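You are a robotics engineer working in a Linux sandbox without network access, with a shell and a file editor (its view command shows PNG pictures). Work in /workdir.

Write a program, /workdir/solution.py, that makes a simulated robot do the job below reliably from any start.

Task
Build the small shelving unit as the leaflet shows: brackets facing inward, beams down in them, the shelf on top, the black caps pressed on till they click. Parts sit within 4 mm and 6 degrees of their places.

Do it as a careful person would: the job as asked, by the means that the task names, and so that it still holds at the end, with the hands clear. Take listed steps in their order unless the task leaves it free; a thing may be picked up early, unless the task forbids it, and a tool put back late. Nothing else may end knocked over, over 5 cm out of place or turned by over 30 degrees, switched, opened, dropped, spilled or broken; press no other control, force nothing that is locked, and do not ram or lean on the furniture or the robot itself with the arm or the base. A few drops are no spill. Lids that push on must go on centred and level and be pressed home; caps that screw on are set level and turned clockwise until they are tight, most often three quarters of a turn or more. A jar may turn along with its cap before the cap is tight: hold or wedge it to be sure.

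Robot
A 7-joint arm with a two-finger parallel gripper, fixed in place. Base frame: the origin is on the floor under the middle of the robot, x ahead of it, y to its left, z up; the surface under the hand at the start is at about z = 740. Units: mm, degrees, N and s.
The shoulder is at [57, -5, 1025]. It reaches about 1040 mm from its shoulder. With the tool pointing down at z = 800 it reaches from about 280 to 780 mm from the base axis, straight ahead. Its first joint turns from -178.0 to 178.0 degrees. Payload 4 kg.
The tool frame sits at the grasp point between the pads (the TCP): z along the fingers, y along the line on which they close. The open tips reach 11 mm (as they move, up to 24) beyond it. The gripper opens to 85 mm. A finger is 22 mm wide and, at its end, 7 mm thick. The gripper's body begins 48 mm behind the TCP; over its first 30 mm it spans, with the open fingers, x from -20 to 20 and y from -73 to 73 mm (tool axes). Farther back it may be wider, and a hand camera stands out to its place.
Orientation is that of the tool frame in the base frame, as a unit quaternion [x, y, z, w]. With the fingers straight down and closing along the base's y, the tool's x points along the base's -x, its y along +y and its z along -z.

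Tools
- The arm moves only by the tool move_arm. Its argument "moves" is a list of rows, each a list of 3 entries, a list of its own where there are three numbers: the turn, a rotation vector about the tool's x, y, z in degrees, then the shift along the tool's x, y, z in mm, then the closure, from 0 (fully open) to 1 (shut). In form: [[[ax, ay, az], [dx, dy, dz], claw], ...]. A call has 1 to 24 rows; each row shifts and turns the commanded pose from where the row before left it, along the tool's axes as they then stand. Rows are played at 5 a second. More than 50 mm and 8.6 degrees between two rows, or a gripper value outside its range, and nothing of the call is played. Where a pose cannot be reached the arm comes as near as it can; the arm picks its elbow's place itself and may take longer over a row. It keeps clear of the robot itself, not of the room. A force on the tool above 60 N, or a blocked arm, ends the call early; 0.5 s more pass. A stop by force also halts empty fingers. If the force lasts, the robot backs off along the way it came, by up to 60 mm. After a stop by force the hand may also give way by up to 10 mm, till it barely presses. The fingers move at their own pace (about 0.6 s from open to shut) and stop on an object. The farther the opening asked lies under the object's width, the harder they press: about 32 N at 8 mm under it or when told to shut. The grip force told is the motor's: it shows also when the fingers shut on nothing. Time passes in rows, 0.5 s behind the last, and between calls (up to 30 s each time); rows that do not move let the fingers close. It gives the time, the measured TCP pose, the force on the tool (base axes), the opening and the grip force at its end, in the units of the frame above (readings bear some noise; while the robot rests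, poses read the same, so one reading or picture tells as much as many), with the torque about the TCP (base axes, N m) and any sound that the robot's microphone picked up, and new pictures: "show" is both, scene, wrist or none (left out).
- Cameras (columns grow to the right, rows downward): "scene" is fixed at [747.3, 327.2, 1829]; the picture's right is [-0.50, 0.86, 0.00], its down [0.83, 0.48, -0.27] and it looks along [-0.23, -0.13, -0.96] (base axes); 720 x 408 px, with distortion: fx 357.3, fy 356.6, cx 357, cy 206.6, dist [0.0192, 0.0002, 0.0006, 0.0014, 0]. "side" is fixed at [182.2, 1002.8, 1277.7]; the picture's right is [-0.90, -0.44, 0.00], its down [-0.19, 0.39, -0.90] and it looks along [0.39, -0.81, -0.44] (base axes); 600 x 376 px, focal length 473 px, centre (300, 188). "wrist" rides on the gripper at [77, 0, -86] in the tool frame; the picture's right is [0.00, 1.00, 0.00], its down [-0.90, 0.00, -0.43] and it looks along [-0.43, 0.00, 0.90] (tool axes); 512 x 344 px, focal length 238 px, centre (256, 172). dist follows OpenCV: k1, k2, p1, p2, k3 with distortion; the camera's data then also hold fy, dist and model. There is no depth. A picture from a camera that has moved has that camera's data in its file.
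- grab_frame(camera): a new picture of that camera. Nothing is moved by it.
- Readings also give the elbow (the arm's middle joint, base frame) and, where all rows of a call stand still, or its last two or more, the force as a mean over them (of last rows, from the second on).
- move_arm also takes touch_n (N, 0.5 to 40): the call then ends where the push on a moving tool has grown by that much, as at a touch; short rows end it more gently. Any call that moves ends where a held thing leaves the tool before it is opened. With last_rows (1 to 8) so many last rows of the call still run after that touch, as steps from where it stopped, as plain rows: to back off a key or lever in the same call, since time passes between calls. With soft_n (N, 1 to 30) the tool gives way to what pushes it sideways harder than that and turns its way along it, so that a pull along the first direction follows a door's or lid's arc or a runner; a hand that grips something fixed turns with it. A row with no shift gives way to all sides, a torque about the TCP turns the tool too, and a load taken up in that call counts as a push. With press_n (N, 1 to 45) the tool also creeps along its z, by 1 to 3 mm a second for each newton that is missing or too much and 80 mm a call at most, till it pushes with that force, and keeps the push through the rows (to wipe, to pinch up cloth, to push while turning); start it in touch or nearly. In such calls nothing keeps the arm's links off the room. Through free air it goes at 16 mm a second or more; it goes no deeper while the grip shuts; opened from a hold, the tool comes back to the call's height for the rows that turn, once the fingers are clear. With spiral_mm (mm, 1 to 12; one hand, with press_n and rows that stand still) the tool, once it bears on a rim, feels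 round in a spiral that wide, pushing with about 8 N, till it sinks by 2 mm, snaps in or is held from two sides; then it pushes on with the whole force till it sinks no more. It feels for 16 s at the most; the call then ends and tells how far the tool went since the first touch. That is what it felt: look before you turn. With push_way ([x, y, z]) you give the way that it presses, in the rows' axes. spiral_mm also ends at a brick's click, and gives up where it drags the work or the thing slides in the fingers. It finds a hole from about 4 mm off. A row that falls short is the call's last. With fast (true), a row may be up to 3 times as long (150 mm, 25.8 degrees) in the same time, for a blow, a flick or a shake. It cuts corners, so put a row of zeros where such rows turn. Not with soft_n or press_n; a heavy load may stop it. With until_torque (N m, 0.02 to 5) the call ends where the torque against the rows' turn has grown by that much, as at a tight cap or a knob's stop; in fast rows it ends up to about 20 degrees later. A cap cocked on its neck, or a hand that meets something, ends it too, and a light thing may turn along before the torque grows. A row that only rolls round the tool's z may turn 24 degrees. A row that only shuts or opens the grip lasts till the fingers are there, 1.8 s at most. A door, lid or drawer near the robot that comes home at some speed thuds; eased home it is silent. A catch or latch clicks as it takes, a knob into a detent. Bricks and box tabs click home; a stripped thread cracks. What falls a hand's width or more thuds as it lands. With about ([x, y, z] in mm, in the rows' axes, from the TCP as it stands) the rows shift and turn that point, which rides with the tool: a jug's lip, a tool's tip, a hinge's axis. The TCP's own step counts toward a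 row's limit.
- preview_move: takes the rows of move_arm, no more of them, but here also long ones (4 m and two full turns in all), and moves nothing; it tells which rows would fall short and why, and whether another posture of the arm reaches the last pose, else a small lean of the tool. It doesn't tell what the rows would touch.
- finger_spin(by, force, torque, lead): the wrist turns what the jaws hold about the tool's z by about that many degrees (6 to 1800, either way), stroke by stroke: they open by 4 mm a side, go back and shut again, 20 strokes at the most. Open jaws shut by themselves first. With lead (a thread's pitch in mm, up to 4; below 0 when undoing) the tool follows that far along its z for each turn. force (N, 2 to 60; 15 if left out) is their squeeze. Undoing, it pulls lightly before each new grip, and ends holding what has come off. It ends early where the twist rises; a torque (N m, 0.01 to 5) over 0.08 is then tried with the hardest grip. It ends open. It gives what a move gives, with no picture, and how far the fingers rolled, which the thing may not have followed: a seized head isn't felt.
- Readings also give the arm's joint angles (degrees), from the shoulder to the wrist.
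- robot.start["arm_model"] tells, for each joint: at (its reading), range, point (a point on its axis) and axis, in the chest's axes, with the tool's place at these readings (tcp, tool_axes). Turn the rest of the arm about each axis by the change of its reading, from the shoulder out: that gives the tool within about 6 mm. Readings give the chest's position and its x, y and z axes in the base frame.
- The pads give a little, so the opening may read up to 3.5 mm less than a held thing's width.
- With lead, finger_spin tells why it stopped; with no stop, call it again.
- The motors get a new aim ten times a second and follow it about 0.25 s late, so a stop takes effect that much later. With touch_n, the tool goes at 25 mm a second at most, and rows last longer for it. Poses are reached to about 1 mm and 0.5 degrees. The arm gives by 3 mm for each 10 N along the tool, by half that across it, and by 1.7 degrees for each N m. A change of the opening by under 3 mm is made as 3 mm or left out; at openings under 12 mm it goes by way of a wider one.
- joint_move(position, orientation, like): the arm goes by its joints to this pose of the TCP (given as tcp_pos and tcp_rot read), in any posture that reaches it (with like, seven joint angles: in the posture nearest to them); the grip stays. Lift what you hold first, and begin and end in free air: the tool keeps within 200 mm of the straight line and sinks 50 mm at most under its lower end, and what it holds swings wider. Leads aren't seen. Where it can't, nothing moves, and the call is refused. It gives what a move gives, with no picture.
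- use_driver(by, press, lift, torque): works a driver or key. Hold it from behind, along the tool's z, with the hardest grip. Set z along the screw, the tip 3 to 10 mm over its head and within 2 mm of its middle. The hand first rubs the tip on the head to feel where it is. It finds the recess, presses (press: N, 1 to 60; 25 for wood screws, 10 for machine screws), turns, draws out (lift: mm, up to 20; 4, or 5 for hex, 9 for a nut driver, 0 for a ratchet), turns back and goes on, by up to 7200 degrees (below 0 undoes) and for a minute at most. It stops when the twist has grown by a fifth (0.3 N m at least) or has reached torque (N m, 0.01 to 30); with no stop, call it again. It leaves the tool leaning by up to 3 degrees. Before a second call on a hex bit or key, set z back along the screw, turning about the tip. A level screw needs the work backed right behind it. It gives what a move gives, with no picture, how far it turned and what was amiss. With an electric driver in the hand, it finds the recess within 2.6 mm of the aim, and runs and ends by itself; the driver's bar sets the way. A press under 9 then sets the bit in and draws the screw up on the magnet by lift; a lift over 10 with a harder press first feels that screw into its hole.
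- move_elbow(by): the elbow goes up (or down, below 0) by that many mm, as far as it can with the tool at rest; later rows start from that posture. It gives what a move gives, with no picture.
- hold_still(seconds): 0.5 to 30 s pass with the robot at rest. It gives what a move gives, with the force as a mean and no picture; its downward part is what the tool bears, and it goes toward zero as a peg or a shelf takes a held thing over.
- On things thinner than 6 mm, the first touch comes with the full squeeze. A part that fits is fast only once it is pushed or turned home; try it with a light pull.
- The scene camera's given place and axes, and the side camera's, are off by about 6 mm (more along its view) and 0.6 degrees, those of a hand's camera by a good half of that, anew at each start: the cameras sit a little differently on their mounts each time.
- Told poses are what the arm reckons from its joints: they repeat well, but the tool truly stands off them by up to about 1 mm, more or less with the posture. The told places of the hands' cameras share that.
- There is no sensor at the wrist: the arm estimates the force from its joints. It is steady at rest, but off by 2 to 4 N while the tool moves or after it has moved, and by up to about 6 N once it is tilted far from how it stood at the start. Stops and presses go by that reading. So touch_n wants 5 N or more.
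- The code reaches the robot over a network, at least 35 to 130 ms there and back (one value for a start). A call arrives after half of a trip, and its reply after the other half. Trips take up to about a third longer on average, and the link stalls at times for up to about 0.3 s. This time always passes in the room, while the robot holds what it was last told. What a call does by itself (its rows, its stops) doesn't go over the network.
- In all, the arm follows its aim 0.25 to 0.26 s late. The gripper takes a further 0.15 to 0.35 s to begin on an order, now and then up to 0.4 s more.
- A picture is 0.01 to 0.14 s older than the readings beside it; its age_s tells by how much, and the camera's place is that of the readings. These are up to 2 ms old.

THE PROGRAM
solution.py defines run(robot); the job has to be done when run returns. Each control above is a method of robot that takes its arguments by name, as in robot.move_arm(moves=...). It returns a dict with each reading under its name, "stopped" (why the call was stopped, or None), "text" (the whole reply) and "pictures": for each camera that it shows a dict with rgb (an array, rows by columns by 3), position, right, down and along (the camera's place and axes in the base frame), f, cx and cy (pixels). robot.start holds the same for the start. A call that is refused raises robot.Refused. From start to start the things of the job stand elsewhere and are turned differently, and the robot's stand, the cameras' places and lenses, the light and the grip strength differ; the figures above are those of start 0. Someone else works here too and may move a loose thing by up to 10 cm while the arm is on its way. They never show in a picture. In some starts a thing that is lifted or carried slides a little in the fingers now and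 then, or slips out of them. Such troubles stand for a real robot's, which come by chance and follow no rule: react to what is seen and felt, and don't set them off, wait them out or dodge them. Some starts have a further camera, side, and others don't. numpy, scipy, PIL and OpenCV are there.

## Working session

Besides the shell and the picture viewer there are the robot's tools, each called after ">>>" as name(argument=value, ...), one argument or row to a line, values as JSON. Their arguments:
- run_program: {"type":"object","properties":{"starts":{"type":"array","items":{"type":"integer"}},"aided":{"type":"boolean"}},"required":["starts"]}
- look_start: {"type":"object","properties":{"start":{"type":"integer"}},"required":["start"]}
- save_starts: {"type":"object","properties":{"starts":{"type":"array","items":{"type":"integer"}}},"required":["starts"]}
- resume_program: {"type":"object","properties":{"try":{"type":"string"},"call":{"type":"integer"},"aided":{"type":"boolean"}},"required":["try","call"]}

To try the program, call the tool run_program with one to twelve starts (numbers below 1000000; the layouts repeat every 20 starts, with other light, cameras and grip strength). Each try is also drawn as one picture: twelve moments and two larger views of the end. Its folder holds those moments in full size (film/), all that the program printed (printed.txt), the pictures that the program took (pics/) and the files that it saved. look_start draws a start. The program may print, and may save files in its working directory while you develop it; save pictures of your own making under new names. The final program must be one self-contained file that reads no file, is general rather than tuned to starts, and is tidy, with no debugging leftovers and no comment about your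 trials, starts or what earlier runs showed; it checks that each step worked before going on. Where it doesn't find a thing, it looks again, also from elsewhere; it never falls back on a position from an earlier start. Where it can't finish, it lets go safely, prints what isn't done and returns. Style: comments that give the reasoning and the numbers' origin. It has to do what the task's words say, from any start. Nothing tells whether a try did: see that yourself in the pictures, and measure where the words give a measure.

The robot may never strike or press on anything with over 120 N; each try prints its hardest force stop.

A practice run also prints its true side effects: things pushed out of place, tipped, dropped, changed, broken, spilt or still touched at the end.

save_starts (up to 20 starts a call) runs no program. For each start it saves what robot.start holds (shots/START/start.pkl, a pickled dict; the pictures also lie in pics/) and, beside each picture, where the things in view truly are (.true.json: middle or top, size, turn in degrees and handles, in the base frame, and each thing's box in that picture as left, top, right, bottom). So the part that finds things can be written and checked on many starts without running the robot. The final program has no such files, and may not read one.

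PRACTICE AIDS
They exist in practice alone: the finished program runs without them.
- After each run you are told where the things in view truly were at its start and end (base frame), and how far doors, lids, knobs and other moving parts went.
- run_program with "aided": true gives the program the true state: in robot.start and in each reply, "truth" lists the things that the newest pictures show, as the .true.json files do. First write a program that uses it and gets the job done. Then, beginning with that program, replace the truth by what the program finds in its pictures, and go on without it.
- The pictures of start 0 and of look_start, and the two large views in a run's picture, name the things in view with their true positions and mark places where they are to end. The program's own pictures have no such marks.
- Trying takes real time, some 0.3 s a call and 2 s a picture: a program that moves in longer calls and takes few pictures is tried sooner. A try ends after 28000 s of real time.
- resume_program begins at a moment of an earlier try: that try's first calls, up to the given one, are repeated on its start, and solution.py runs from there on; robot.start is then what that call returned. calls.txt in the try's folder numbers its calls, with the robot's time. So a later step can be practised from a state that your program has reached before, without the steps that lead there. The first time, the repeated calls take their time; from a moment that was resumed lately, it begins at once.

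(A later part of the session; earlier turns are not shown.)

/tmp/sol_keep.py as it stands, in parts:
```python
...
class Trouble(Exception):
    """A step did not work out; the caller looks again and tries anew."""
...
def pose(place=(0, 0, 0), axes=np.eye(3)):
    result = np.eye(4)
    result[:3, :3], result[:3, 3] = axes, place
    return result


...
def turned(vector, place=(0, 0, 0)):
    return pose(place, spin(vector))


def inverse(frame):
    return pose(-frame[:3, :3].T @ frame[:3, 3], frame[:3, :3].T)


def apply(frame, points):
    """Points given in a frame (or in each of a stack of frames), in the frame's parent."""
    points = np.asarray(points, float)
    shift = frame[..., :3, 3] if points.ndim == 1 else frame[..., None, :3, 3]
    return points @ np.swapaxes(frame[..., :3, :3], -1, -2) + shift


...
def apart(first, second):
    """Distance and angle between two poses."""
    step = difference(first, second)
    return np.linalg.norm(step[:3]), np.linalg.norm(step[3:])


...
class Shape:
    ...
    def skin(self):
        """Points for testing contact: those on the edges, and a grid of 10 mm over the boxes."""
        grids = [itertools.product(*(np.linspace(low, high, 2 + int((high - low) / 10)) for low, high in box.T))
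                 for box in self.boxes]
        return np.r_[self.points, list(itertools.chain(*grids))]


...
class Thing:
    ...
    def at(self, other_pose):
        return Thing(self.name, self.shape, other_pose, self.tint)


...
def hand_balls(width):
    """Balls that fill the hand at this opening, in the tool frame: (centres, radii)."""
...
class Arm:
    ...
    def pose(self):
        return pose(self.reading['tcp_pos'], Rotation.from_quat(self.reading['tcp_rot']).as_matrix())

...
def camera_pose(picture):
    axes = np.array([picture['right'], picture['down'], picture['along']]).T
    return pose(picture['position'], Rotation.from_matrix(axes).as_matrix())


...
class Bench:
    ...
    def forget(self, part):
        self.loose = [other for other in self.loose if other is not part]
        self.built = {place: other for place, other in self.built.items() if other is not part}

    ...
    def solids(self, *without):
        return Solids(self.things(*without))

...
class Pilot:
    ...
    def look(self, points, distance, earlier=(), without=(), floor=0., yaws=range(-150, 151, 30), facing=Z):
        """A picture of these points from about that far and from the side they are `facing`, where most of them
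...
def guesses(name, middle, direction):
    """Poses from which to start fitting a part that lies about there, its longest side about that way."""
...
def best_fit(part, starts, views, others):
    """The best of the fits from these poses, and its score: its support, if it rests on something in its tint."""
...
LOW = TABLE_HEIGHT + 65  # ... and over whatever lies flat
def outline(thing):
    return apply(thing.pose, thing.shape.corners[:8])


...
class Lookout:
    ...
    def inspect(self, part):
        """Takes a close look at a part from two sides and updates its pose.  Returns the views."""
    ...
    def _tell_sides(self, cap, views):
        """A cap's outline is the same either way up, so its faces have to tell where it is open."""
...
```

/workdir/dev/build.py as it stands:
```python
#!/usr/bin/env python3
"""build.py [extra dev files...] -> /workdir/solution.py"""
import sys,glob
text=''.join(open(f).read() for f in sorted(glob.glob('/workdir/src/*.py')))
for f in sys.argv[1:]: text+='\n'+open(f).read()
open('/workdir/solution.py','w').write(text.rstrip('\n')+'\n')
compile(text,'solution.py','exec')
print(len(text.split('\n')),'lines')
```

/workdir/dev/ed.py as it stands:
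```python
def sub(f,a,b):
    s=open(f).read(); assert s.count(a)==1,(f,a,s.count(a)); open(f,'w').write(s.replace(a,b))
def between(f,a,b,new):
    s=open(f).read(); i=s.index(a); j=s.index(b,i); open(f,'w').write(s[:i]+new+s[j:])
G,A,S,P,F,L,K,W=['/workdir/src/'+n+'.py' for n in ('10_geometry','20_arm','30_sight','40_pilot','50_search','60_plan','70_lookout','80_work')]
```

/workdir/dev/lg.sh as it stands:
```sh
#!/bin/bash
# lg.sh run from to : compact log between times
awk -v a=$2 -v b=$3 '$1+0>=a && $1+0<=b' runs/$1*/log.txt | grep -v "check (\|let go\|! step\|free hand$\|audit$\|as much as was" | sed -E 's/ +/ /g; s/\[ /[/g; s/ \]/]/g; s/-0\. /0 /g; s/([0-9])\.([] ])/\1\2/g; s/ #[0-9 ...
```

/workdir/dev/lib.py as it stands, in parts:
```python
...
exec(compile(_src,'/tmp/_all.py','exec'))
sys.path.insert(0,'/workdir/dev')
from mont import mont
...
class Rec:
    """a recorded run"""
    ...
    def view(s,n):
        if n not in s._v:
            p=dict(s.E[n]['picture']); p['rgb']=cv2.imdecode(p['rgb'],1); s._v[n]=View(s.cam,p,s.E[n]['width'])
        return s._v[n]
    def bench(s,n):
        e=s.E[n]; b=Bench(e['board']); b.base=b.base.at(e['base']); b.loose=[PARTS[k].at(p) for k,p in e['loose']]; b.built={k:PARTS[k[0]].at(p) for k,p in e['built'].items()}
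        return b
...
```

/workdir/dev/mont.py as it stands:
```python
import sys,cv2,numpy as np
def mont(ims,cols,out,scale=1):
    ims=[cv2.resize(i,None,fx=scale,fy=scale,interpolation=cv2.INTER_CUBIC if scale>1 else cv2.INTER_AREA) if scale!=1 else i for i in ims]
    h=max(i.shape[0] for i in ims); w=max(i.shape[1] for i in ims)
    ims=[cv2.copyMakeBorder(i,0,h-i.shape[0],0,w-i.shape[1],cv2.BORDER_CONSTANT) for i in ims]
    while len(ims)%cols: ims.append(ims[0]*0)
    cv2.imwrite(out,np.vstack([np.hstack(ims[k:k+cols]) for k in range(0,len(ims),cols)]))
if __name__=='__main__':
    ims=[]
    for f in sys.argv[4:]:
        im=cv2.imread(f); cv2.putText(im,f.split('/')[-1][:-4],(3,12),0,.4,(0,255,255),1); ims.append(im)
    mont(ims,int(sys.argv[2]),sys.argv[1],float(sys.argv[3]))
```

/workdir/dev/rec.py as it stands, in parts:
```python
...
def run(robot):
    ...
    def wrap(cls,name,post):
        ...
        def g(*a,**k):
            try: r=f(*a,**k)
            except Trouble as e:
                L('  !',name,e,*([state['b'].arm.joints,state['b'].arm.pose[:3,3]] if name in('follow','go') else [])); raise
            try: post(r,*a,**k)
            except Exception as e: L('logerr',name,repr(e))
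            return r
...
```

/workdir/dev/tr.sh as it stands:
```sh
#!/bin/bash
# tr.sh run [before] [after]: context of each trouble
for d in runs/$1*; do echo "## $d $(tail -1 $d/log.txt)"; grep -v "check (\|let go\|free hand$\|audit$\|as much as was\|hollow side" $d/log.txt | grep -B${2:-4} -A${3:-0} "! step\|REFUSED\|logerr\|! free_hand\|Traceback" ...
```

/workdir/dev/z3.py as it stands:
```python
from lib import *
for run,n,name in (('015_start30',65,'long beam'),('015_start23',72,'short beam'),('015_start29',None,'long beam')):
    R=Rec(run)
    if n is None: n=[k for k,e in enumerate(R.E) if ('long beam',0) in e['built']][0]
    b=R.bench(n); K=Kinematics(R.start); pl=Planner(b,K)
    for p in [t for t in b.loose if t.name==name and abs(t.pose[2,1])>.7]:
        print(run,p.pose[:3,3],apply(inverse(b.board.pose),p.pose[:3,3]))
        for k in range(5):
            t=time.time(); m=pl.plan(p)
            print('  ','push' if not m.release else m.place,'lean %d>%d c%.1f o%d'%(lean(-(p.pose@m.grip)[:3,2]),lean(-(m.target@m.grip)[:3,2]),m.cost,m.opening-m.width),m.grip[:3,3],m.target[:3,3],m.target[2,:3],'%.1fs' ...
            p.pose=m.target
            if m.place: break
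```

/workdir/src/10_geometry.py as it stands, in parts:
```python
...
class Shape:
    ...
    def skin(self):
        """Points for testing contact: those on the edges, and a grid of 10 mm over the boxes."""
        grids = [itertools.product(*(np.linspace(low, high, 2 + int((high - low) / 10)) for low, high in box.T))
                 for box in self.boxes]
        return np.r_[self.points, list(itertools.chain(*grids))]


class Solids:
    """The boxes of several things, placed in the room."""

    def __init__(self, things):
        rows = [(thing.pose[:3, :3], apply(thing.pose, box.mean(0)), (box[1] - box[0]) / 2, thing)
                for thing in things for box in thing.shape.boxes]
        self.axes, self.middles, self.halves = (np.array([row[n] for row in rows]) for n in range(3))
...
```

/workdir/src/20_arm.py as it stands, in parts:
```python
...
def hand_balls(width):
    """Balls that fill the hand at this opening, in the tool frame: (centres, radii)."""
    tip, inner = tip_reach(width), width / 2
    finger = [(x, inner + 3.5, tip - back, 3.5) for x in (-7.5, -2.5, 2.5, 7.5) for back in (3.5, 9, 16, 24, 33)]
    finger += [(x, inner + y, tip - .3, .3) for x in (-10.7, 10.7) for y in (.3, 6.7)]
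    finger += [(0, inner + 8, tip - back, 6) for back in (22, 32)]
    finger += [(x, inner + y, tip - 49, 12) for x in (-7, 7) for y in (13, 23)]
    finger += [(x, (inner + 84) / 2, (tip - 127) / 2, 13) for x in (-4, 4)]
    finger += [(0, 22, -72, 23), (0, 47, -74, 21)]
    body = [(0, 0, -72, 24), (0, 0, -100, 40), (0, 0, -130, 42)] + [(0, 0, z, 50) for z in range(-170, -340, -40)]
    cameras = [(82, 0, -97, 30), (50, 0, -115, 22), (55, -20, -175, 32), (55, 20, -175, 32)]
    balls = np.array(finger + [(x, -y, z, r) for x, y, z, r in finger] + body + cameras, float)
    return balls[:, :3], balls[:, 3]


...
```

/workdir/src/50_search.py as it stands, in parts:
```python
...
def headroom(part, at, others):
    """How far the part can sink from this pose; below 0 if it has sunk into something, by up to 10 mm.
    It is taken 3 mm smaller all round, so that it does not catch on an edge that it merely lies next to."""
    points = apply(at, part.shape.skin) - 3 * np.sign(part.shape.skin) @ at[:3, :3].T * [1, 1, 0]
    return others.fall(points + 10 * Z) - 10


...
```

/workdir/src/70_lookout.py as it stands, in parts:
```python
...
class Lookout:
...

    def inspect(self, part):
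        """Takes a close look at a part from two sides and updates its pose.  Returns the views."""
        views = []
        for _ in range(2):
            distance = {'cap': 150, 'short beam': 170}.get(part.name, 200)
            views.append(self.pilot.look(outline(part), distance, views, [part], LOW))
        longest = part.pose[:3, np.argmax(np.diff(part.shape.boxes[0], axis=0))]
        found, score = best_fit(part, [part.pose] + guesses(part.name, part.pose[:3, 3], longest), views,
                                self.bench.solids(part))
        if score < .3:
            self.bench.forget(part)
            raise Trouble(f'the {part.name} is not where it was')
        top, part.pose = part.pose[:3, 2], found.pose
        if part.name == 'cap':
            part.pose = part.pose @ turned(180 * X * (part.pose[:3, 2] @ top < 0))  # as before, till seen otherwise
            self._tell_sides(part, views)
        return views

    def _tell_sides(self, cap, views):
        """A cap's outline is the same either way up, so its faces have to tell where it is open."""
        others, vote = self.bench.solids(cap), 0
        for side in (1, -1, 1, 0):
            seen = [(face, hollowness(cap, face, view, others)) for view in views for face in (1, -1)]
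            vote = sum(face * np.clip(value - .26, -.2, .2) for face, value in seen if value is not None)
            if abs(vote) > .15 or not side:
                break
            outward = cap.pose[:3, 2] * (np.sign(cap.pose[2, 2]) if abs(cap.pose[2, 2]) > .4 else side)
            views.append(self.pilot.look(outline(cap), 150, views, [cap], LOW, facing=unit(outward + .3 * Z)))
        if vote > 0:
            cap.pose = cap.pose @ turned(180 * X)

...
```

View /workdir/v/a.png

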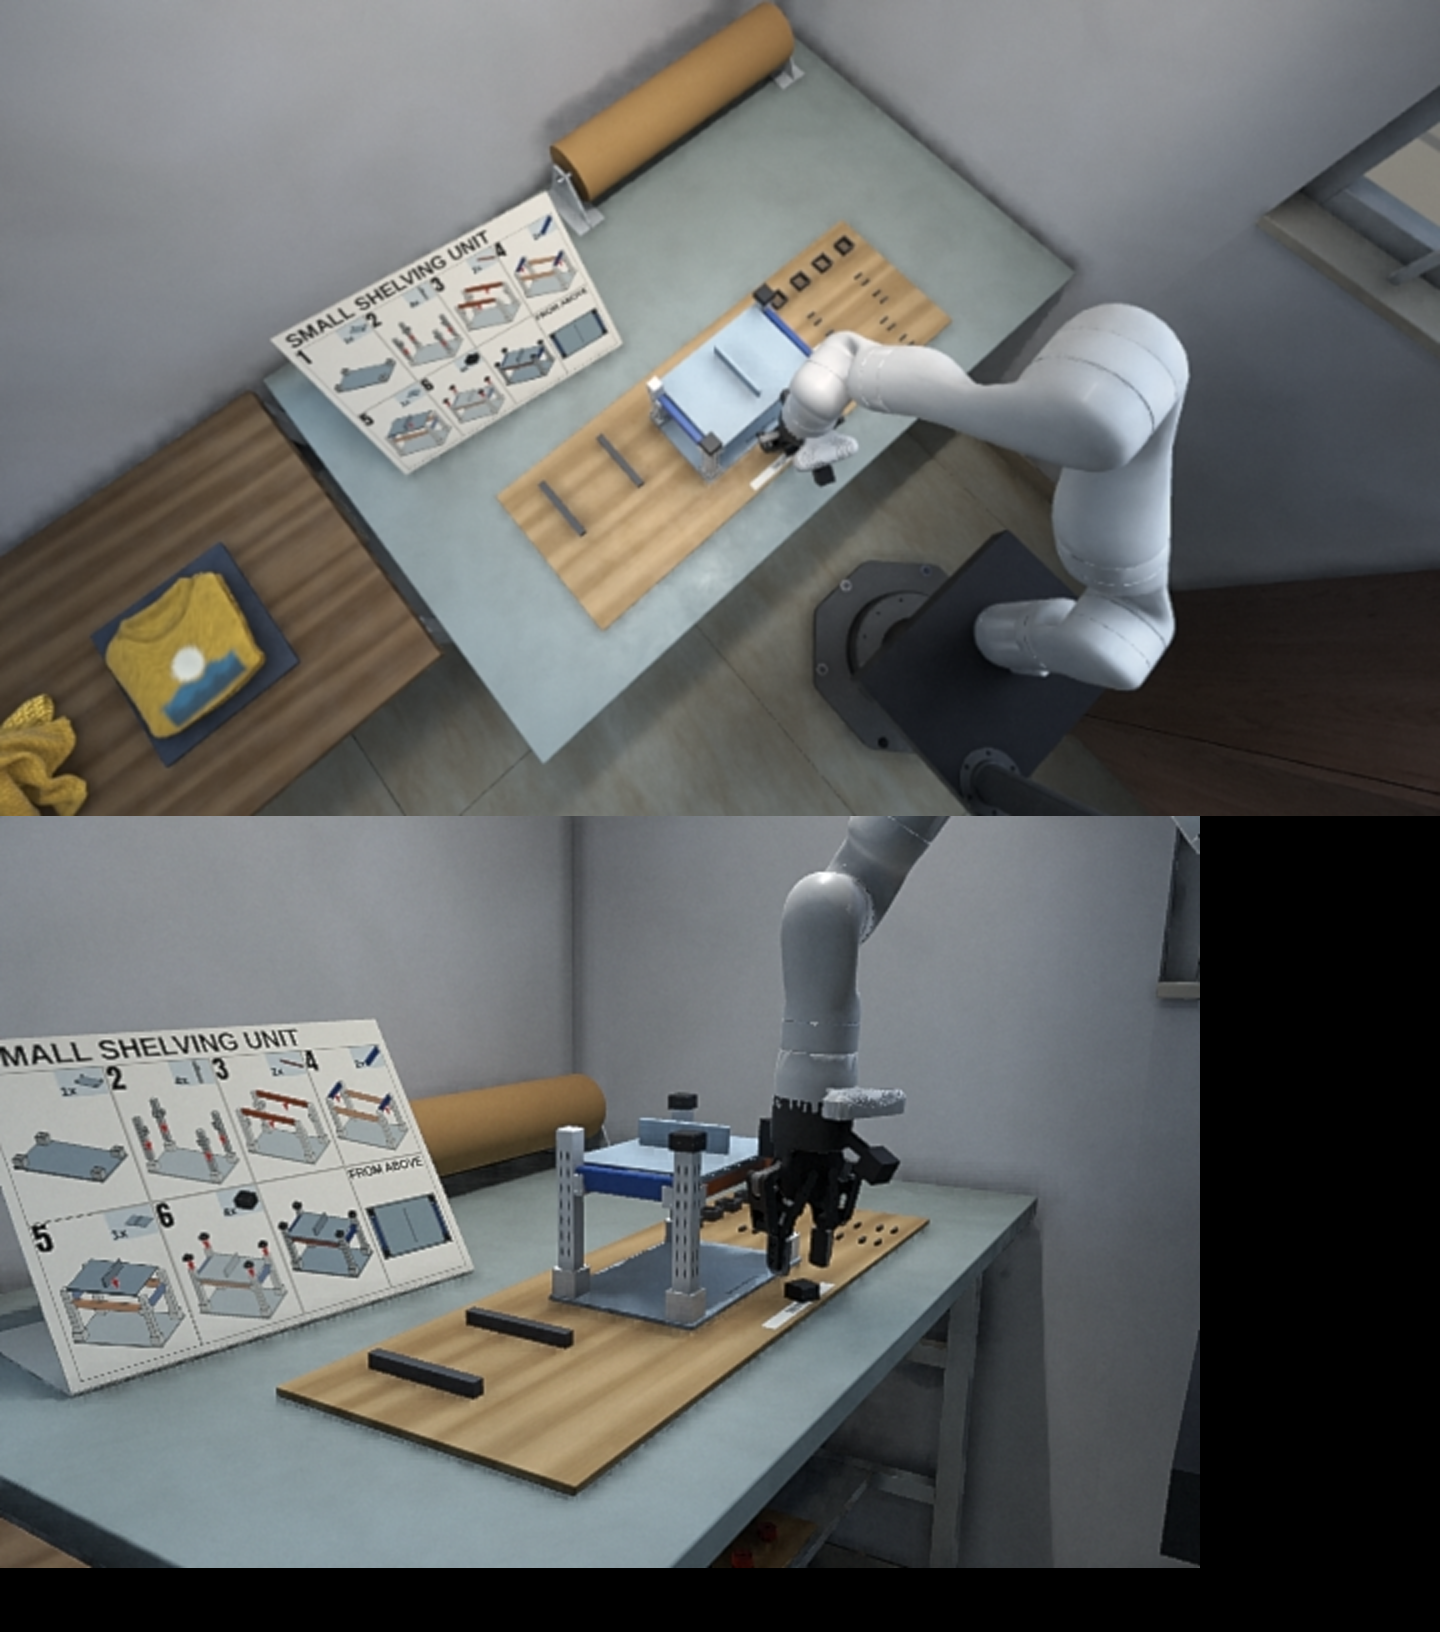

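```bash
cd /workdir; ls runs/018_start32/pics | tail -4; cat > dev/z6.py <<'EOF'
from lib import *
R=Rec('017_start32'); v=R.view(132); T=v.tool.copy(); T[:3,3]=[494.3,43.8,798.4]
pic=R.start['pictures']['side']; E=inverse(camera_pose(pic))
im=cv2.imread('runs/018_start32/side_probe.png'); S=7
im=cv2.resize((255*(im/255.)**.45).astype('u1'),None,fx=S,fy=S,interpolation=cv2.INTER_CUBIC); raw=im.copy()
def px(p):
    l=apply(E,p); return (l[...,:2]/l[...,2:]*pic['f']+[pic['cx'],pic['cy']])*S, pic['f']*S/l[...,2]
c,r=hand_balls(47); p,k=px(apply(T,c))
for q,rr in zip(p,r*k):
    if rr>25: cv2.circle(im,q.astype(int).tolist(),int(rr),(0,255,0),1)
for z in (-80,-100,-120,-140):
    for x in (-40,-50,-60,-70): cv2.circle(im,px(apply(T,np.array([x,0,z.__float__()])))[0].astype(int).tolist(),2,(0,0,255),-1)
w=np.s_[110*S:240*S,360*S:465*S]
mont([raw[w],im[w]],2,'v/a.png')
EOF
python3 dev/z6.py
```

```text
608_scene.json
608_scene.png
609_side.json
609_side.png
```

View /workdir/v/a.png

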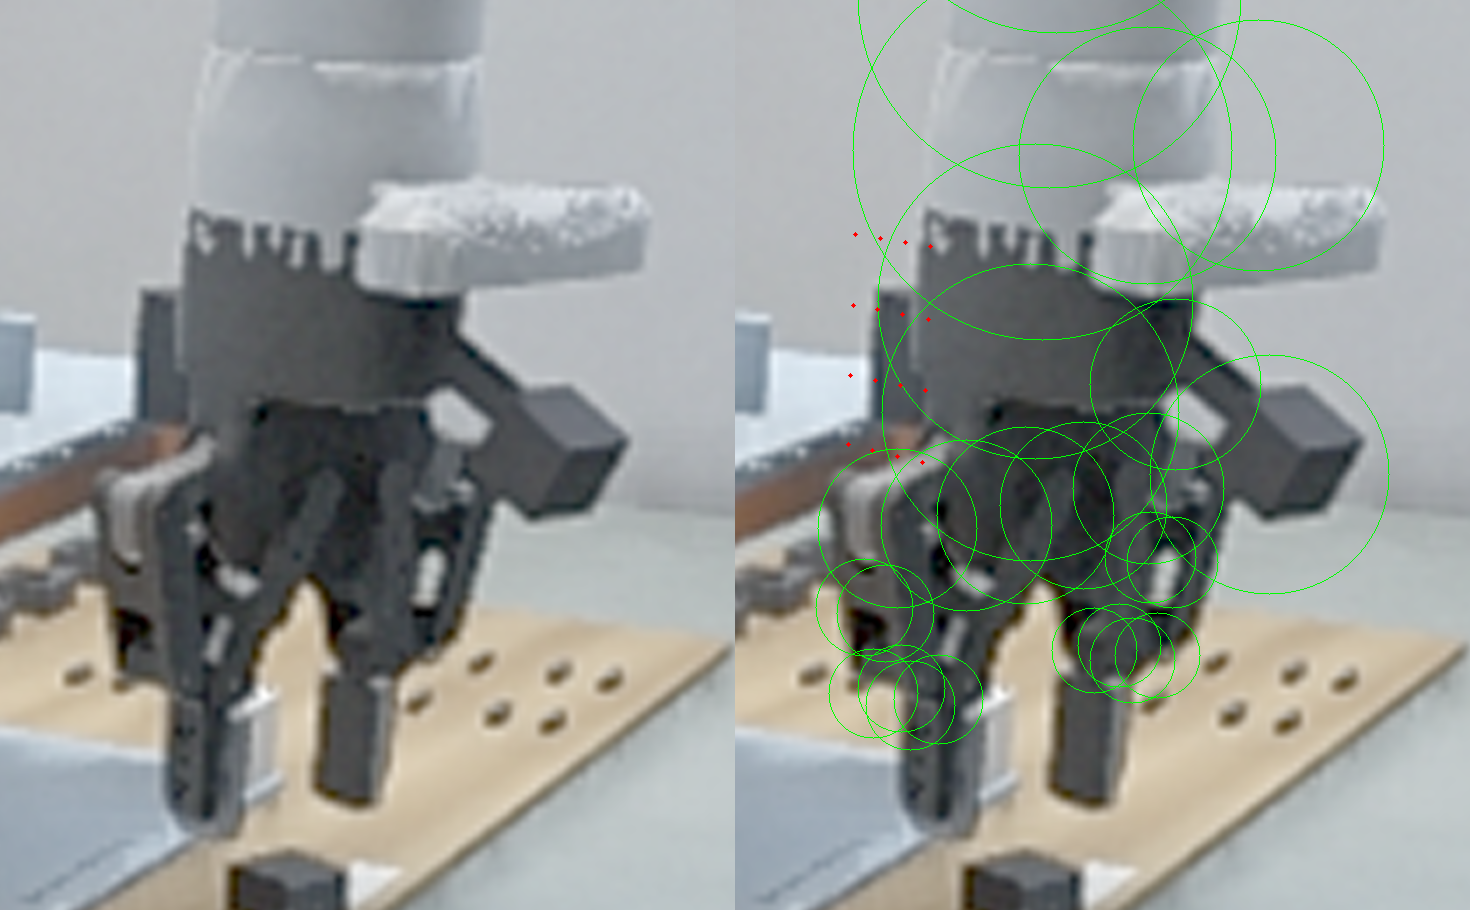

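```bash
cd /workdir; cat > /tmp/e5.py <<'EOF'
import sys; sys.path.insert(0,'/workdir/dev')
from ed import *
sub(G,'''    cameras = [(82, 0, -97, 30), (50, 0, -115, 22), (55, -20, -175, 32), (55, 20, -175, 32)]
    balls = np.array(finger + [(x, -y, z, r) for x, y, z, r in finger] + body + cameras, float)''','''    cameras = [(82, 0, -97, 30), (50, 0, -115, 22)] + [(57, y, -152, 24) for y in (-28, 0, 28)]
    plug = [(-45, y, z, 19) for y in (-5, 5) for z in (-97, -116)]
    balls = np.array(finger + [(x, -y, z, r) for x, y, z, r in finger] + body + cameras + plug, float)''')
sub(G,'''        return np.r_[self.points, list(itertools.chain(*grids))]
''','''        return np.r_[self.points, list(itertools.chain(*grids))]

    @functools.cached_property
    def inward(self):
        """For each point of the skin, the way toward the middle of its box, by 3 mm at most along each axis."""
        middles = self.boxes.mean(1)
        owners = (abs(self.skin[:, None] - middles) - (self.boxes[:, 1] - middles)).max(2).argmin(1)
        return np.clip(middles[owners] - self.skin, -3, 3)
''')
sub(F,"apply(at, part.shape.skin) - 3 * np.sign(part.shape.skin) @ at[:3, :3].T * [1, 1, 0]","apply(at, part.shape.skin) + part.shape.inward @ at[:3, :3].T * [1, 1, 0]")
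between(K,"    def inspect(self","    def _tell_sides(",'''    def inspect(self, part):
        """Takes a close look at a part from two sides and updates its pose.  Returns the views."""
        for _ in range(3):
            views, before = [], part.pose
            for _ in range(2):
                distance = {'cap': 150, 'short beam': 170}.get(part.name, 200)
                views.append(self.pilot.look(outline(part), distance, views, [part], LOW))
            longest = before[:3, np.argmax(np.diff(part.shape.boxes[0], axis=0))]
            found, score = best_fit(part, [before] + guesses(part.name, before[:3, 3], longest), views,
                                    self.bench.solids(part))
            if score < .3:
                self.bench.forget(part)
                raise Trouble(f'the {part.name} is not where it was')
            part.pose = found.pose
            if apart(before, part.pose)[0] < 12:  # else it may be partly out of these views
                break
        if part.name == 'cap':
            part.pose = part.pose @ turned(180 * X * (part.pose[:3, 2] @ before[:3, 2] < 0))  # till seen otherwise
            self._tell_sides(part, views)
        return views

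''')
s=open('/workdir/dev/rec.py').read()
s=s.replace("[state['b'].arm.joints,state['b'].arm.pose[:3,3]] if name in('follow','go')","[state['b'].arm.joints,state['b'].arm.pose[:3,3],state['b'].arm.reading['text'][:200].replace('\\n',' ')*(name=='follow')] if name in('follow','go')")
open('/workdir/dev/rec.py','w').write(s)
EOF
python3 /tmp/e5.py; python3 dev/build.py dev/rec.py; python3 dev/z3.py | tail -5; rm -rf runs/018*
```

```text
1996 lines
015_start29 [309.44 -85.77 746.44] [-154.38 -195.47   -2.99]
   push lean 14>14 c29.0 o22 [22.21 26.9   0.  ] [287.45 -86.24 746.43] [0. 1. 0.] 2.9s
   None lean 59>29 c6.9 o22 [ 7.72 16.58  0.  ] [ 440.95 -370.24  840.92] [ 1.  0. -0.] 1.4s
   None lean 45>45 c5.0 o22 [16.96  0.   16.96] [ 440.96 -370.23  751.42] [-0. -0.  1.] 1.1s
   ('long beam', 1) lean 0>0 c2.7 o22 [-0.    0.   15.99] [401.73 109.74 872.44] [ 0. -0.  1.] 0.1s
Traceback (most recent call last):
  File "/tmp/e5.py", line 3, in <module>
    sub(G,'''    cameras = [(82, 0, -97, 30), (50, 0, -115, 22), (55, -20, -175, 32), (55, 20, -175, 32)]
    ~~~^^^^^^^^^^^^^^^^^^^^^^^^^^^^^^^^^^^^^^^^^^^^^^^^^^^^^^^^^^^^^^^^^^^^^^^^^^^^^^^^^^^^^^^^^^^^^^^^^^
        balls = np.array(finger + [(x, -y, z, r) for x, y, z, r in finger] + body + cameras, float)''','''    cameras = [(82, 0, -97, 30), (50, 0, -115, 22)] + [(57, y, -152, 24) for y in (-28, 0, 28)]
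        ^^^^^^^^^^^^^^^^^^^^^^^^^^^^^^^^^^^^^^^^^^^^^^^^^^^^^^^^^^^^^^^^^^^^^^^^^^^^^^^^^^^^^^^^^^^^^^^^^^^^^^^^^^^^^^^^^^^^^^^^^^^^^^^^^^^^^^^^^^^^^^^^^^^^^^^^^^^^^^^^^^^^^^^^^^^^^^^^^^^^^^^^^^^^^^^^^
        plug = [(-45, y, z, 19) for y in (-5, 5) for z in (-97, -116)]
        ^^^^^^^^^^^^^^^^^^^^^^^^^^^^^^^^^^^^^^^^^^^^^^^^^^^^^^^^^^^^^^
        balls = np.array(finger + [(x, -y, z, r) for x, y, z, r in finger] + body + cameras + plug, float)''')
        ^^^^^^^^^^^^^^^^^^^^^^^^^^^^^^^^^^^^^^^^^^^^^^^^^^^^^^^^^^^^^^^^^^^^^^^^^^^^^^^^^^^^^^^^^^^^^^^^^^^^^^
  File "/workdir/dev/ed.py", line 2, in sub
    s=open(f).read(); assert s.count(a)==1,(f,a,s.count(a)); open(f,'w').write(s.replace(a,b))
                             ^^^^^^^^^^^^^
AssertionError: ('/workdir/src/10_geometry.py', '    cameras = [(82, 0, -97, 30), (50, 0, -115, 22), (55, -20, -175, 32), (55, 20, -175, 32)]\n    balls = np.array(finger + [(x, -y, z, r) for x, y, z, r in finger] + body + cameras, float)', 0)
```

>>> run_program(
  starts=[29,30,20,27,31,17],
  aided=true,
)

```text
start 29: the program ran to its end; ended at 455 s after 236 calls; force stops 0; side effects: none; picture: runs/019_start29/film.png
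truly, at the start (base frame, mm): shelving post middle [564.0, -85.0, 829.0], turned -90.0 degrees; shelving post middle [564.0, -141.0, 829.0], turned -90.0 degrees; shelving post middle [564.0, -197.0, 829.0], turned -90.0 degrees; shelving post middle [564.0, -253.0, 829.0], turned -90.0 degrees; long beam middle [488.0, -165.0, 760.0], turned -90.0 degrees; long beam middle [309.0, -85.0, 746.0], turned 91.0 degrees; short beam middle [588.0, 3.0, 760.0], turned -105.0 degrees; short beam middle [326.0, -252.0, 760.0], turned 127.0 degrees; steel shelf middle [513.0, 380.0, 776.0], turned -90.0 degrees; post cap middle [476.0, 545.0, 748.0], turned 4.0 degrees; post cap middle [346.0, 356.0, 757.0], turned 135.0 degrees; post cap middle [387.0, 300.0, 757.0], turned 13.0 degrees; post cap middle [578.0, 239.0, 757.0], turned -96.0 degrees; shelving base middle [463.0, 110.0, 766.0], turned -90.0 degrees; shelving kit board middle [463.0, 110.0, 751.0], turned -90.0 degrees
truly, at the end (base frame, mm): shelving post middle [520.0, 215.0, 837.0], turned -180.0 degrees; shelving post middle [407.0, 215.0, 837.0], turned -90.0 degrees; shelving post middle [519.0, 6.0, 837.0], turned 90.0 degrees; shelving post middle [406.0, 5.0, 837.0], turned 0.0 degrees; long beam middle [488.0, -165.0, 760.0], turned -90.0 degrees; long beam middle [292.0, -84.0, 746.0], turned 85.0 degrees; short beam middle [588.0, 3.0, 760.0], turned -105.0 degrees; short beam middle [328.0, -257.0, 760.0], turned 130.0 degrees; steel shelf middle [513.0, 380.0, 776.0], turned -90.0 degrees; post cap middle [476.0, 545.0, 748.0], turned 4.0 degrees; post cap middle [346.0, 356.0, 757.0], turned 135.0 degrees; post cap middle [387.0, 300.0, 757.0], turned 13.0 degrees; post cap middle [578.0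, 239.0, 757.0], turned -96.0 degrees; shelving base middle [463.0, 110.0, 766.0], turned -90.0 degrees; shelving kit board middle [463.0, 110.0, 751.0], turned -90.0 degrees
Trying anew: no free way.
Trying anew: the arm fell short.
Trying anew: no viewpoint.
Trying anew: no viewpoint.
Trying anew: no viewpoint.
Trying anew: no viewpoint.
Trying anew: no viewpoint.
Trying anew: no viewpoint.
Trying anew: no viewpoint.
Trying anew: no viewpoint.
Trying anew: no viewpoint.
Trying anew: no viewpoint.
Trying anew: no viewpoint.
Trying anew: no viewpoint.
Trying anew: no viewpoint.
Not done: 2 x long beam, 2 x short beam, 1 x shelf, 4 x cap

start 30: the program ran to its end; ended at 1593 s after 875 calls; force stops 0; side effects: none; picture: runs/019_start30/film.png
truly, at the start (base frame, mm): shelving post middle [664.0, -135.0, 829.0], turned -90.0 degrees; shelving post middle [664.0, -191.0, 829.0], turned -90.0 degrees; shelving post middle [664.0, -247.0, 829.0], turned -90.0 degrees; shelving post middle [664.0, -303.0, 829.0], turned -90.0 degrees; long beam middle [627.0, -269.0, 760.0], turned -91.0 degrees; long beam middle [714.0, -328.0, 746.0], turned -90.0 degrees; short beam middle [428.0, -129.0, 760.0], turned -170.0 degrees; short beam middle [417.0, -77.0, 759.0], turned 178.0 degrees; steel shelf middle [613.0, 330.0, 776.0], turned -90.0 degrees; post cap middle [571.0, 472.0, 753.0], turned -162.0 degrees; post cap middle [452.0, 397.0, 757.0], turned -72.0 degrees; post cap middle [387.0, 160.0, 748.0], turned 97.0 degrees; post cap middle [495.0, 255.0, 757.0], turned -43.0 degrees; shelving base middle [563.0, 60.0, 766.0], turned -90.0 degrees; shelving kit board middle [563.0, 60.0, 751.0], turned -90.0 degrees
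truly, at the end (base frame, mm): shelving post middle [620.0, 165.0, 837.0], turned -180.0 degrees; shelving post middle [506.0, -44.0, 837.0], turned 0.0 degrees; shelving post middle [506.0, 165.0, 837.0], turned -90.0 degrees; shelving post middle [619.0, -45.0, 837.0], turned 90.0 degrees; long beam middle [625.0, 59.0, 872.0], turned 90.0 degrees; long beam middle [501.0, 60.0, 872.0], turned 90.0 degrees; short beam middle [527.0, -77.0, 760.0], turned -179.0 degrees; short beam middle [563.0, 170.0, 872.0], turned -180.0 degrees; steel shelf middle [613.0, 330.0, 776.0], turned -90.0 degrees; post cap middle [571.0, 473.0, 753.0], turned -163.0 degrees; post cap middle [452.0, 397.0, 757.0], turned -72.0 degrees; post cap middle [387.0, 160.0, 748.0], turned 97.0 degrees; post cap middle [495.0, 255.0, 757.0], turned -43.0 degrees; shelving base middle [563.0, 60.0, 766.0], turned -90.0 degrees; shelving kit board middle [563.0, 60.0, 751.0], turned -90.0 degrees
Trying anew: the post does not go in.
Trying anew: the fingers did not get hold of the long beam.
Trying anew: the held thing left the tool.
Trying anew: no grip on the short beam can be reached.
Trying anew: no grip on the short beam can be reached.
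Trying anew: no grip on the short beam can be reached.
Trying anew: no grip on the short beam can be reached.
Trying anew: no grip on the short beam can be reached.
Trying anew: no grip on the short beam can be reached.
Trying anew: no grip on the short beam can be reached.
Trying anew: no grip on the short beam can be reached.
Trying anew: no grip on the short beam can be reached.
Trying anew: no grip on the short beam can be reached.
Trying anew: no grip on the short beam can be reached.
Trying anew: no grip on the short beam can be reached.
Not done: 1 x short beam, 1 x shelf, 4 x cap

start 20: the program ran to its end; ended at 2302 s after 1307 calls; force stops 0; side effects: none; picture: runs/019_start20/film.png
truly, at the start (base frame, mm): shelving post middle [614.0, -85.0, 829.0], turned -90.0 degrees; shelving post middle [614.0, -141.0, 829.0], turned -90.0 degrees; shelving post middle [614.0, -197.0, 829.0], turned -90.0 degrees; shelving post middle [614.0, -253.0, 829.0], turned -90.0 degrees; long beam middle [676.0, 18.0, 746.0], turned -91.0 degrees; long beam middle [491.0, -165.0, 760.0], turned -90.0 degrees; short beam middle [445.0, -165.0, 760.0], turned -90.0 degrees; short beam middle [399.0, -165.0, 760.0], turned -90.0 degrees; steel shelf middle [563.0, 380.0, 776.0], turned -90.0 degrees; post cap middle [548.0, 544.0, 748.0], turned -152.0 degrees; post cap middle [449.0, 397.0, 757.0], turned 165.0 degrees; post cap middle [363.0, 93.0, 753.0], turned -97.0 degrees; post cap middle [391.0, 363.0, 757.0], turned 32.0 degrees; shelving base middle [513.0, 110.0, 766.0], turned -90.0 degrees; shelving kit board middle [513.0, 110.0, 751.0], turned -90.0 degrees
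truly, at the end (base frame, mm): shelving post middle [570.0, 214.0, 837.0], turned -180.0 degrees; shelving post middle [456.0, 215.0, 837.0], turned -90.0 degrees; shelving post middle [570.0, 6.0, 837.0], turned 90.0 degrees; shelving post middle [457.0, 6.0, 837.0], turned 0.0 degrees; long beam middle [451.0, 110.0, 872.0], turned -90.0 degrees; long beam middle [575.0, 110.0, 872.0], turned 90.0 degrees; short beam middle [513.0, 220.0, 872.0], turned 0.0 degrees; short beam middle [513.0, 0.0, 872.0], turned 0.0 degrees; steel shelf middle [513.0, 110.0, 896.0], turned 90.0 degrees; post cap middle [451.0, 0.0, 917.0], turned 0.0 degrees; post cap middle [575.0, 0.0, 917.0], turned -180.0 degrees; post cap middle [575.0, 220.0, 917.0], turned 180.0 degrees; post cap middle [451.0, 220.0, 917.0], turned 180.0 degrees; shelving base middle [513.0, 110.0, 766.0], turned -90.0 degrees; shelving kit board middle [513.0, 110.0, 751.0], turned -90.0 degrees
Trying anew: stopped in row 10: the held thing left the tool.
Trying anew: no grip on the post can be reached.
Trying anew: the long beam is not where it was.
Trying anew: stopped in row 4: the held thing left the tool.
Trying anew: no free way.
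Trying anew: the held thing left the tool.
Trying anew: stopped in row 4: the held thing left the tool.
Trying anew: the held thing left the tool.
Trying anew: stopped in row 9: the held thing left the tool.
Trying anew: stopped in row 5: the held thing left the tool.
The unit is built.

start 27: the program ran to its end; ended at 1037 s after 613 calls; force stops 0; side effects: none; picture: runs/019_start27/film.png
truly, at the start (base frame, mm): shelving post middle [664.0, -35.0, 829.0], turned -90.0 degrees; shelving post middle [664.0, -91.0, 829.0], turned -90.0 degrees; shelving post middle [664.0, -147.0, 829.0], turned -90.0 degrees; shelving post middle [664.0, -203.0, 829.0], turned -90.0 degrees; long beam middle [428.0, 72.0, 760.0], turned 86.0 degrees; long beam middle [497.0, -226.0, 760.0], turned 10.0 degrees; short beam middle [532.0, -39.0, 760.0], turned -168.0 degrees; short beam middle [561.0, -119.0, 760.0], turned 16.0 degrees; steel shelf middle [613.0, 430.0, 776.0], turned -90.0 degrees; post cap middle [524.0, 598.0, 748.0], turned -17.0 degrees; post cap middle [460.0, 534.0, 757.0], turned 74.0 degrees; post cap middle [413.0, 357.0, 754.0], turned -109.0 degrees; post cap middle [430.0, 441.0, 757.0], turned -54.0 degrees; shelving base middle [563.0, 160.0, 766.0], turned -90.0 degrees; shelving kit board middle [563.0, 160.0, 751.0], turned -90.0 degrees
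truly, at the end (base frame, mm): shelving post middle [620.0, 265.0, 837.0], turned -180.0 degrees; shelving post middle [506.0, 265.0, 837.0], turned -90.0 degrees; shelving post middle [620.0, 56.0, 837.0], turned 90.0 degrees; shelving post middle [507.0, 56.0, 837.0], turned 0.0 degrees; long beam middle [625.0, 161.0, 872.0], turned -90.0 degrees; long beam middle [501.0, 160.0, 872.0], turned 90.0 degrees; short beam middle [563.0, 270.0, 872.0], turned 0.0 degrees; short beam middle [563.0, 50.0, 872.0], turned 0.0 degrees; steel shelf middle [563.0, 160.0, 896.0], turned 90.0 degrees; post cap middle [501.0, 51.0, 917.0], turned -180.0 degrees; post cap middle [625.0, 50.0, 917.0], turned 90.0 degrees; post cap middle [625.0, 270.0, 917.0], turned 0.0 degrees; post cap middle [501.0, 270.0, 917.0], turned 0.0 degrees; shelving base middle [563.0, 160.0, 766.0], turned -90.0 degrees; shelving kit board middle [563.0, 160.0, 751.0], turned -90.0 degrees
truly, parts that move: gift box right side turns from 90 (shut) to 0 (open) degrees: 0 at the start, 0 to 0 on the way, 0 at the end; gift box right lid wing turns from 90 (shut) to 0 (open) degrees: 0 at the start, 0 to 0 on the way, 0 at the end; gift box right front ear turns from 90 (shut) to 0 (open) degrees: -0 at the start, -0 to -0 on the way, -0 at the end; gift box right back ear turns from 90 (shut) to 0 (open) degrees: 0 at the start, 0 to 0 on the way, 0 at the end
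The unit is built.

start 31: the program ran to its end; ended at 1438 s after 775 calls; force stops 0; side effects: none; picture: runs/019_start31/film.png
truly, at the start (base frame, mm): shelving post middle [714.0, -35.0, 829.0], turned -90.0 degrees; shelving post middle [714.0, -91.0, 829.0], turned -90.0 degrees; shelving post middle [714.0, -147.0, 829.0], turned -90.0 degrees; shelving post middle [714.0, -203.0, 829.0], turned -90.0 degrees; long beam middle [638.0, -115.0, 760.0], turned -90.0 degrees; long beam middle [665.0, -131.0, 760.0], turned -91.0 degrees; short beam middle [568.0, -41.0, 760.0], turned -150.0 degrees; short beam middle [509.0, -209.0, 760.0], turned -17.0 degrees; steel shelf middle [663.0, 430.0, 776.0], turned -90.0 degrees; post cap middle [510.0, 596.0, 748.0], turned 91.0 degrees; post cap middle [528.0, 506.0, 757.0], turned 126.0 degrees; post cap middle [476.0, 237.0, 757.0], turned -84.0 degrees; post cap middle [440.0, 187.0, 748.0], turned 164.0 degrees; shelving base middle [613.0, 160.0, 766.0], turned -90.0 degrees; shelving kit board middle [613.0, 160.0, 751.0], turned -90.0 degrees
truly, at the end (base frame, mm): shelving post middle [669.0, 265.0, 837.0], turned 180.0 degrees; shelving post middle [556.0, 265.0, 837.0], turned -90.0 degrees; shelving post middle [670.0, 56.0, 837.0], turned 90.0 degrees; shelving post middle [557.0, 56.0, 837.0], turned 0.0 degrees; long beam middle [675.0, 160.0, 872.0], turned 90.0 degrees; long beam middle [551.0, 159.0, 872.0], turned -90.0 degrees; short beam middle [613.0, 270.0, 872.0], turned -180.0 degrees; short beam middle [613.0, 50.0, 872.0], turned 0.0 degrees; steel shelf middle [613.0, 161.0, 896.0], turned -90.0 degrees; post cap middle [675.0, 270.0, 917.0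], turned -90.0 degrees; post cap middle [675.0, 50.0, 917.0], turned 180.0 degrees; post cap middle [551.0, 270.0, 917.0], turned 90.0 degrees; post cap middle [551.0, 50.0, 917.0], turned -90.0 degrees; shelving base middle [613.0, 160.0, 766.0], turned -90.0 degrees; shelving kit board middle [613.0, 160.0, 751.0], turned -90.0 degrees
truly, parts that move: gift box right front ear turns from 90 (shut) to 0 (open) degrees: -0 at the start, -0 to -0 on the way, -0 at the end; gift box right side turns from 90 (shut) to 0 (open) degrees: 0 at the start, 0 to 0 on the way, 0 at the end; gift box right lid wing turns from 90 (shut) to 0 (open) degrees: 0 at the start, 0 to 0 on the way, 0 at the end
Trying anew: the cap is not where it was.
Trying anew: no free way.
The unit is built.

start 17: the program ran to its end; ended at 1280 s after 659 calls; force stops 0; side effects: none; picture: runs/019_start17/film.png
truly, at the start (base frame, mm): shelving post middle [664.0, -136.0, 829.0], turned -90.0 degrees; shelving post middle [664.0, -192.0, 829.0], turned -90.0 degrees; shelving post middle [664.0, -248.0, 829.0], turned -90.0 degrees; shelving post middle [664.0, -304.0, 829.0], turned -90.0 degrees; long beam middle [588.0, -215.0, 760.0], turned -90.0 degrees; long beam middle [541.0, -215.0, 760.0], turned -90.0 degrees; short beam middle [495.0, -215.0, 760.0], turned -90.0 degrees; short beam middle [470.0, -327.0, 760.0], turned -1.0 degrees; steel shelf middle [613.0, 330.0, 776.0], turned -90.0 degrees; post cap middle [513.0, 439.0, 757.0], turned 28.0 degrees; post cap middle [448.0, 421.0, 757.0], turned 65.0 degrees; post cap middle [437.0, 314.0, 757.0], turned 39.0 degrees; post cap middle [692.0, 81.0, 757.0], turned -12.0 degrees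; shelving base middle [563.0, 60.0, 766.0], turned -90.0 degrees; shelving kit board middle [563.0, 60.0, 751.0], turned -90.0 degrees
truly, at the end (base frame, mm): shelving post middle [620.0, 164.0, 837.0], turned -180.0 degrees; shelving post middle [506.0, 164.0, 837.0], turned -90.0 degrees; shelving post middle [619.0, -44.0, 837.0], turned 90.0 degrees; shelving post middle [506.0, -44.0, 837.0], turned 0.0 degrees; long beam middle [588.0, -215.0, 760.0], turned -90.0 degrees; long beam middle [569.0, -216.0, 758.0], turned -90.0 degrees; short beam middle [495.0, -215.0, 760.0], turned -90.0 degrees; short beam middle [470.0, -327.0, 760.0], turned -1.0 degrees; steel shelf middle [613.0, 330.0, 776.0], turned -90.0 degrees; post cap middle [513.0, 439.0, 757.0], turned 28.0 degrees; post cap middle [448.0, 421.0, 757.0], turned 65.0 degrees; post cap middle [437.0, 314.0, 757.0], turned 39.0 degrees; post cap middle [448.0, -421.0, 748.0], turned -30.0 degrees; shelving base middle [563.0, 60.0, 766.0], turned -90.0 degrees; shelving kit board middle [563.0, 60.0, 751.0], turned -90.0 degrees
Trying anew: stopped in row 5: the held thing left the tool.
Trying anew: no grip on the long beam can be reached.
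Trying anew: no grip on the long beam can be reached.
Trying anew: no grip on the long beam can be reached.
Trying anew: no grip on the long beam can be reached.
Trying anew: no grip on the long beam can be reached.
Trying anew: no grip on the long beam can be reached.
Trying anew: no grip on the long beam can be reached.
Trying anew: no grip on the long beam can be reached.
Trying anew: no grip on the long beam can be reached.
Trying anew: no grip on the long beam can be reached.
Trying anew: no grip on the long beam can be reached.
Trying anew: no grip on the long beam can be reached.
Trying anew: no grip on the long beam can be reached.
Trying anew: no grip on the long beam can be reached.
Not done: 2 x long beam, 2 x short beam, 1 x shelf, 4 x cap
```

```bash
cd /workdir; sed -i "3s/^sub(G,/sub(A,/" /tmp/e5.py; python3 /tmp/e5.py; dev/tr.sh 019_start29 5 0 330 | head -24; dev/lg.sh 019_start30 150 330 | grep -A12 -B8 "height [1-9][0-9]" | head -40
```

```text
## runs/019_start29  455.0 #236 v58 end cpu 87
 420.9 v55 plan None lean 60>29 c7.3 open+14/22 grip [-7.7 16.6 0] [-23 -480 91.5] x[0 0 -1] z[0.87 -0.5 -0]
 428.3 v56 confirm [0.1 0 0 0 0 0] last view [113 119] | err [0.4 -1.2 0.4] tilt 90 yaw 85.0
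 434.3 v57 held 0.97 moved [-0.2 -0.3 0 0.1 -0.3 -0] w 21.9 | err [0.7 -0.9 1.2] tilt 90 yaw 85.0
 437.7 v58 held 0.96 moved [0 0.2 0 0 0 -0] w 21.9 | err [0.9 -1 1.1] tilt 90 yaw 85.0
 437.7 v58 ! go no free way [-33.7 62.3 39.1 112.9 -48.4 91.5 -163.5] [290.8 -93.9 801.5]
 437.7 v58 ! step no free way
--
 437.7 v58 ! go no free way [-33.7 62.3 39.1 112.9 -48.4 91.5 -163.5] [290.8 -93.9 801.5]
 437.7 v58 ! go no free way [-33.7 62.3 39.1 112.9 -48.4 91.5 -163.5] [290.8 -93.9 801.5]
 437.7 v58 ! go no free way [-33.7 62.3 39.1 112.9 -48.4 91.5 -163.5] [290.8 -93.9 801.5]
 437.7 v58 ! go no free way [-33.7 62.3 39.1 112.9 -48.4 91.5 -163.5] [290.8 -93.9 801.5]
 455.0 v58 ! follow the arm fell short [-29.3 41.4 54.9 102.6 -35.2 117.2 -175.5] [286.2 -139.5 1009.5]
 455.0 v58 ! free_hand the arm fell short
 187.2 v25 inspect post 0.68 [94.8 -246 80] x[-0.01 -1 0] z[0 0 1] | err [-0.1 -0.6 0.6] tilt 0 yaw -90.0
 187.2 v25 plan ('post', 1) lean 0>0 c1.3 open+22/22 grip [0 0 67.9] 
 206.8 v26 confirm [0.1 -0.2 0 0 0 0.3] last view [59 81] | err [-0.3 -0.6 0.6] tilt 0 yaw -90.0
 212.9 v27 held 0.86 moved [0.1 -0.5 -0.1 0 0.2 0] w 18.0 | err [-0.9 -0.1 0.8] tilt 0 yaw -90.0
 216.1 v28 held 0.46/0.56 moved [0 0 5.3 0 0 -0] w 18.0 | err [-1.2 -0.6 24.5] tilt 0 yaw -90.0
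 238.4 v29 held 0.47 moved [0 -0.1 0 0 0 0] w 18.0 | err [-0.9 -0.3 25.5] tilt 0 yaw -90.0
 238.4 v29 seat [0.55] [-0.1 -0.4 0 -0] part [0.4 0.2 45.9]
 241.8 v30 held 0.47/0.55 moved [0 -0.1 2 0 0 -0] w 18.0 | err [-0.5 -0.8 23.2] tilt 0 yaw -90.0
 241.8 v30 height 22.7
 241.8 v30 height 22.7
 244.3 v31 held 0.50 moved [0 -0.1 0 0 0 0] w 18.0 | err [-0.1 -0.8 23.5] tilt 0 yaw -90.0
 244.3 v31 seat [0.53] [0 -0.4 0 -0] part [-0.1 -0.1 45.9]
 247.7 v32 held 0.60 moved [0 0 0 0 0 0] w 18.0 | err [-0.7 -0.2 23.4] tilt 0 yaw -90.0
 247.7 v32 height 22.8
 247.7 v32 height 22.8
 250.2 v33 held 0.48 moved [0 0 0 0 0 0] w 18.0 | err [-0.7 -0.6 23.4] tilt 0 yaw -90.0
 250.2 v33 seat [0.51] [-0.4 -0.3 0 0] part [0 0.2 45.8]
 253.6 v34 held 0.57 moved [0 0.3 0 0.1 0 -0] w 18.0 | err [-0.3 -0.8 23.5] tilt 0 yaw -90.0
 253.6 v34 height 22.7
 253.6 v34 height 22.7
 256.3 v35 held 0.49 moved [0 -0.1 0 0 0 0] w 18.0 | err [-0.7 0 23.7] tilt 0 yaw -90.0
 256.3 v35 seat [0.48] [-0.1 -0.4 0 -0] part [0.1 0.2 46.1]
 259.9 v36 held 0.60 moved [0 -0.1 0 0 0 -0] w 18.0 | err [-1.2 -0.6 23.3] tilt 0 yaw -90.0
 259.9 v36 height 22.6
 259.9 v36 height 22.6
 262.4 v37 held 0.53 moved [0 0 0 0 0 0] w 18.0 | err [-0.4 -0.4 22.8] tilt 0 yaw -90.0
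 262.4 v37 seat [0.59] [-0.3 -0.3 0 0] part [-0.2 -0.5 46.2]
 266.0 v38 held 0.59 moved [0 0.3 0 0.1 0 -0] w 18.0 | err [-1.2 -0.3 22.9] tilt 0 yaw -90.0
 266.0 v38 height 22.8
 266.0 v38 height 22.8
 278.8 v39 held 0.43/0.57* moved [0 -0.5 0 -0.1 0 0] w 18.0 | err [0.6 -1.2 23] tilt 0 yaw 60.0
 281.5 v40 held 0.41/0.59* moved [0 0 0 0 0 0] w 18.0 | err [0.7 -0.7 23] tilt 0 yaw 60.0
 283.2 v40 ! follow the arm fell short [-44 38.5 1.9 75.3 -1 65.9 16] [449.4 -390.8 917.3]
 316.4 v44 == post 
 327.3 v46 inspect post 0.77 [94.9 -302.2 80] x[-0.01 -1 0] z[0 0 1] | err [0 -0.9 0.6] tilt 0 yaw -90.0
 327.3 v46 plan ('post', 1) lean 0>0 c1.3 open+22/22 grip [0 0 67.9] 
```

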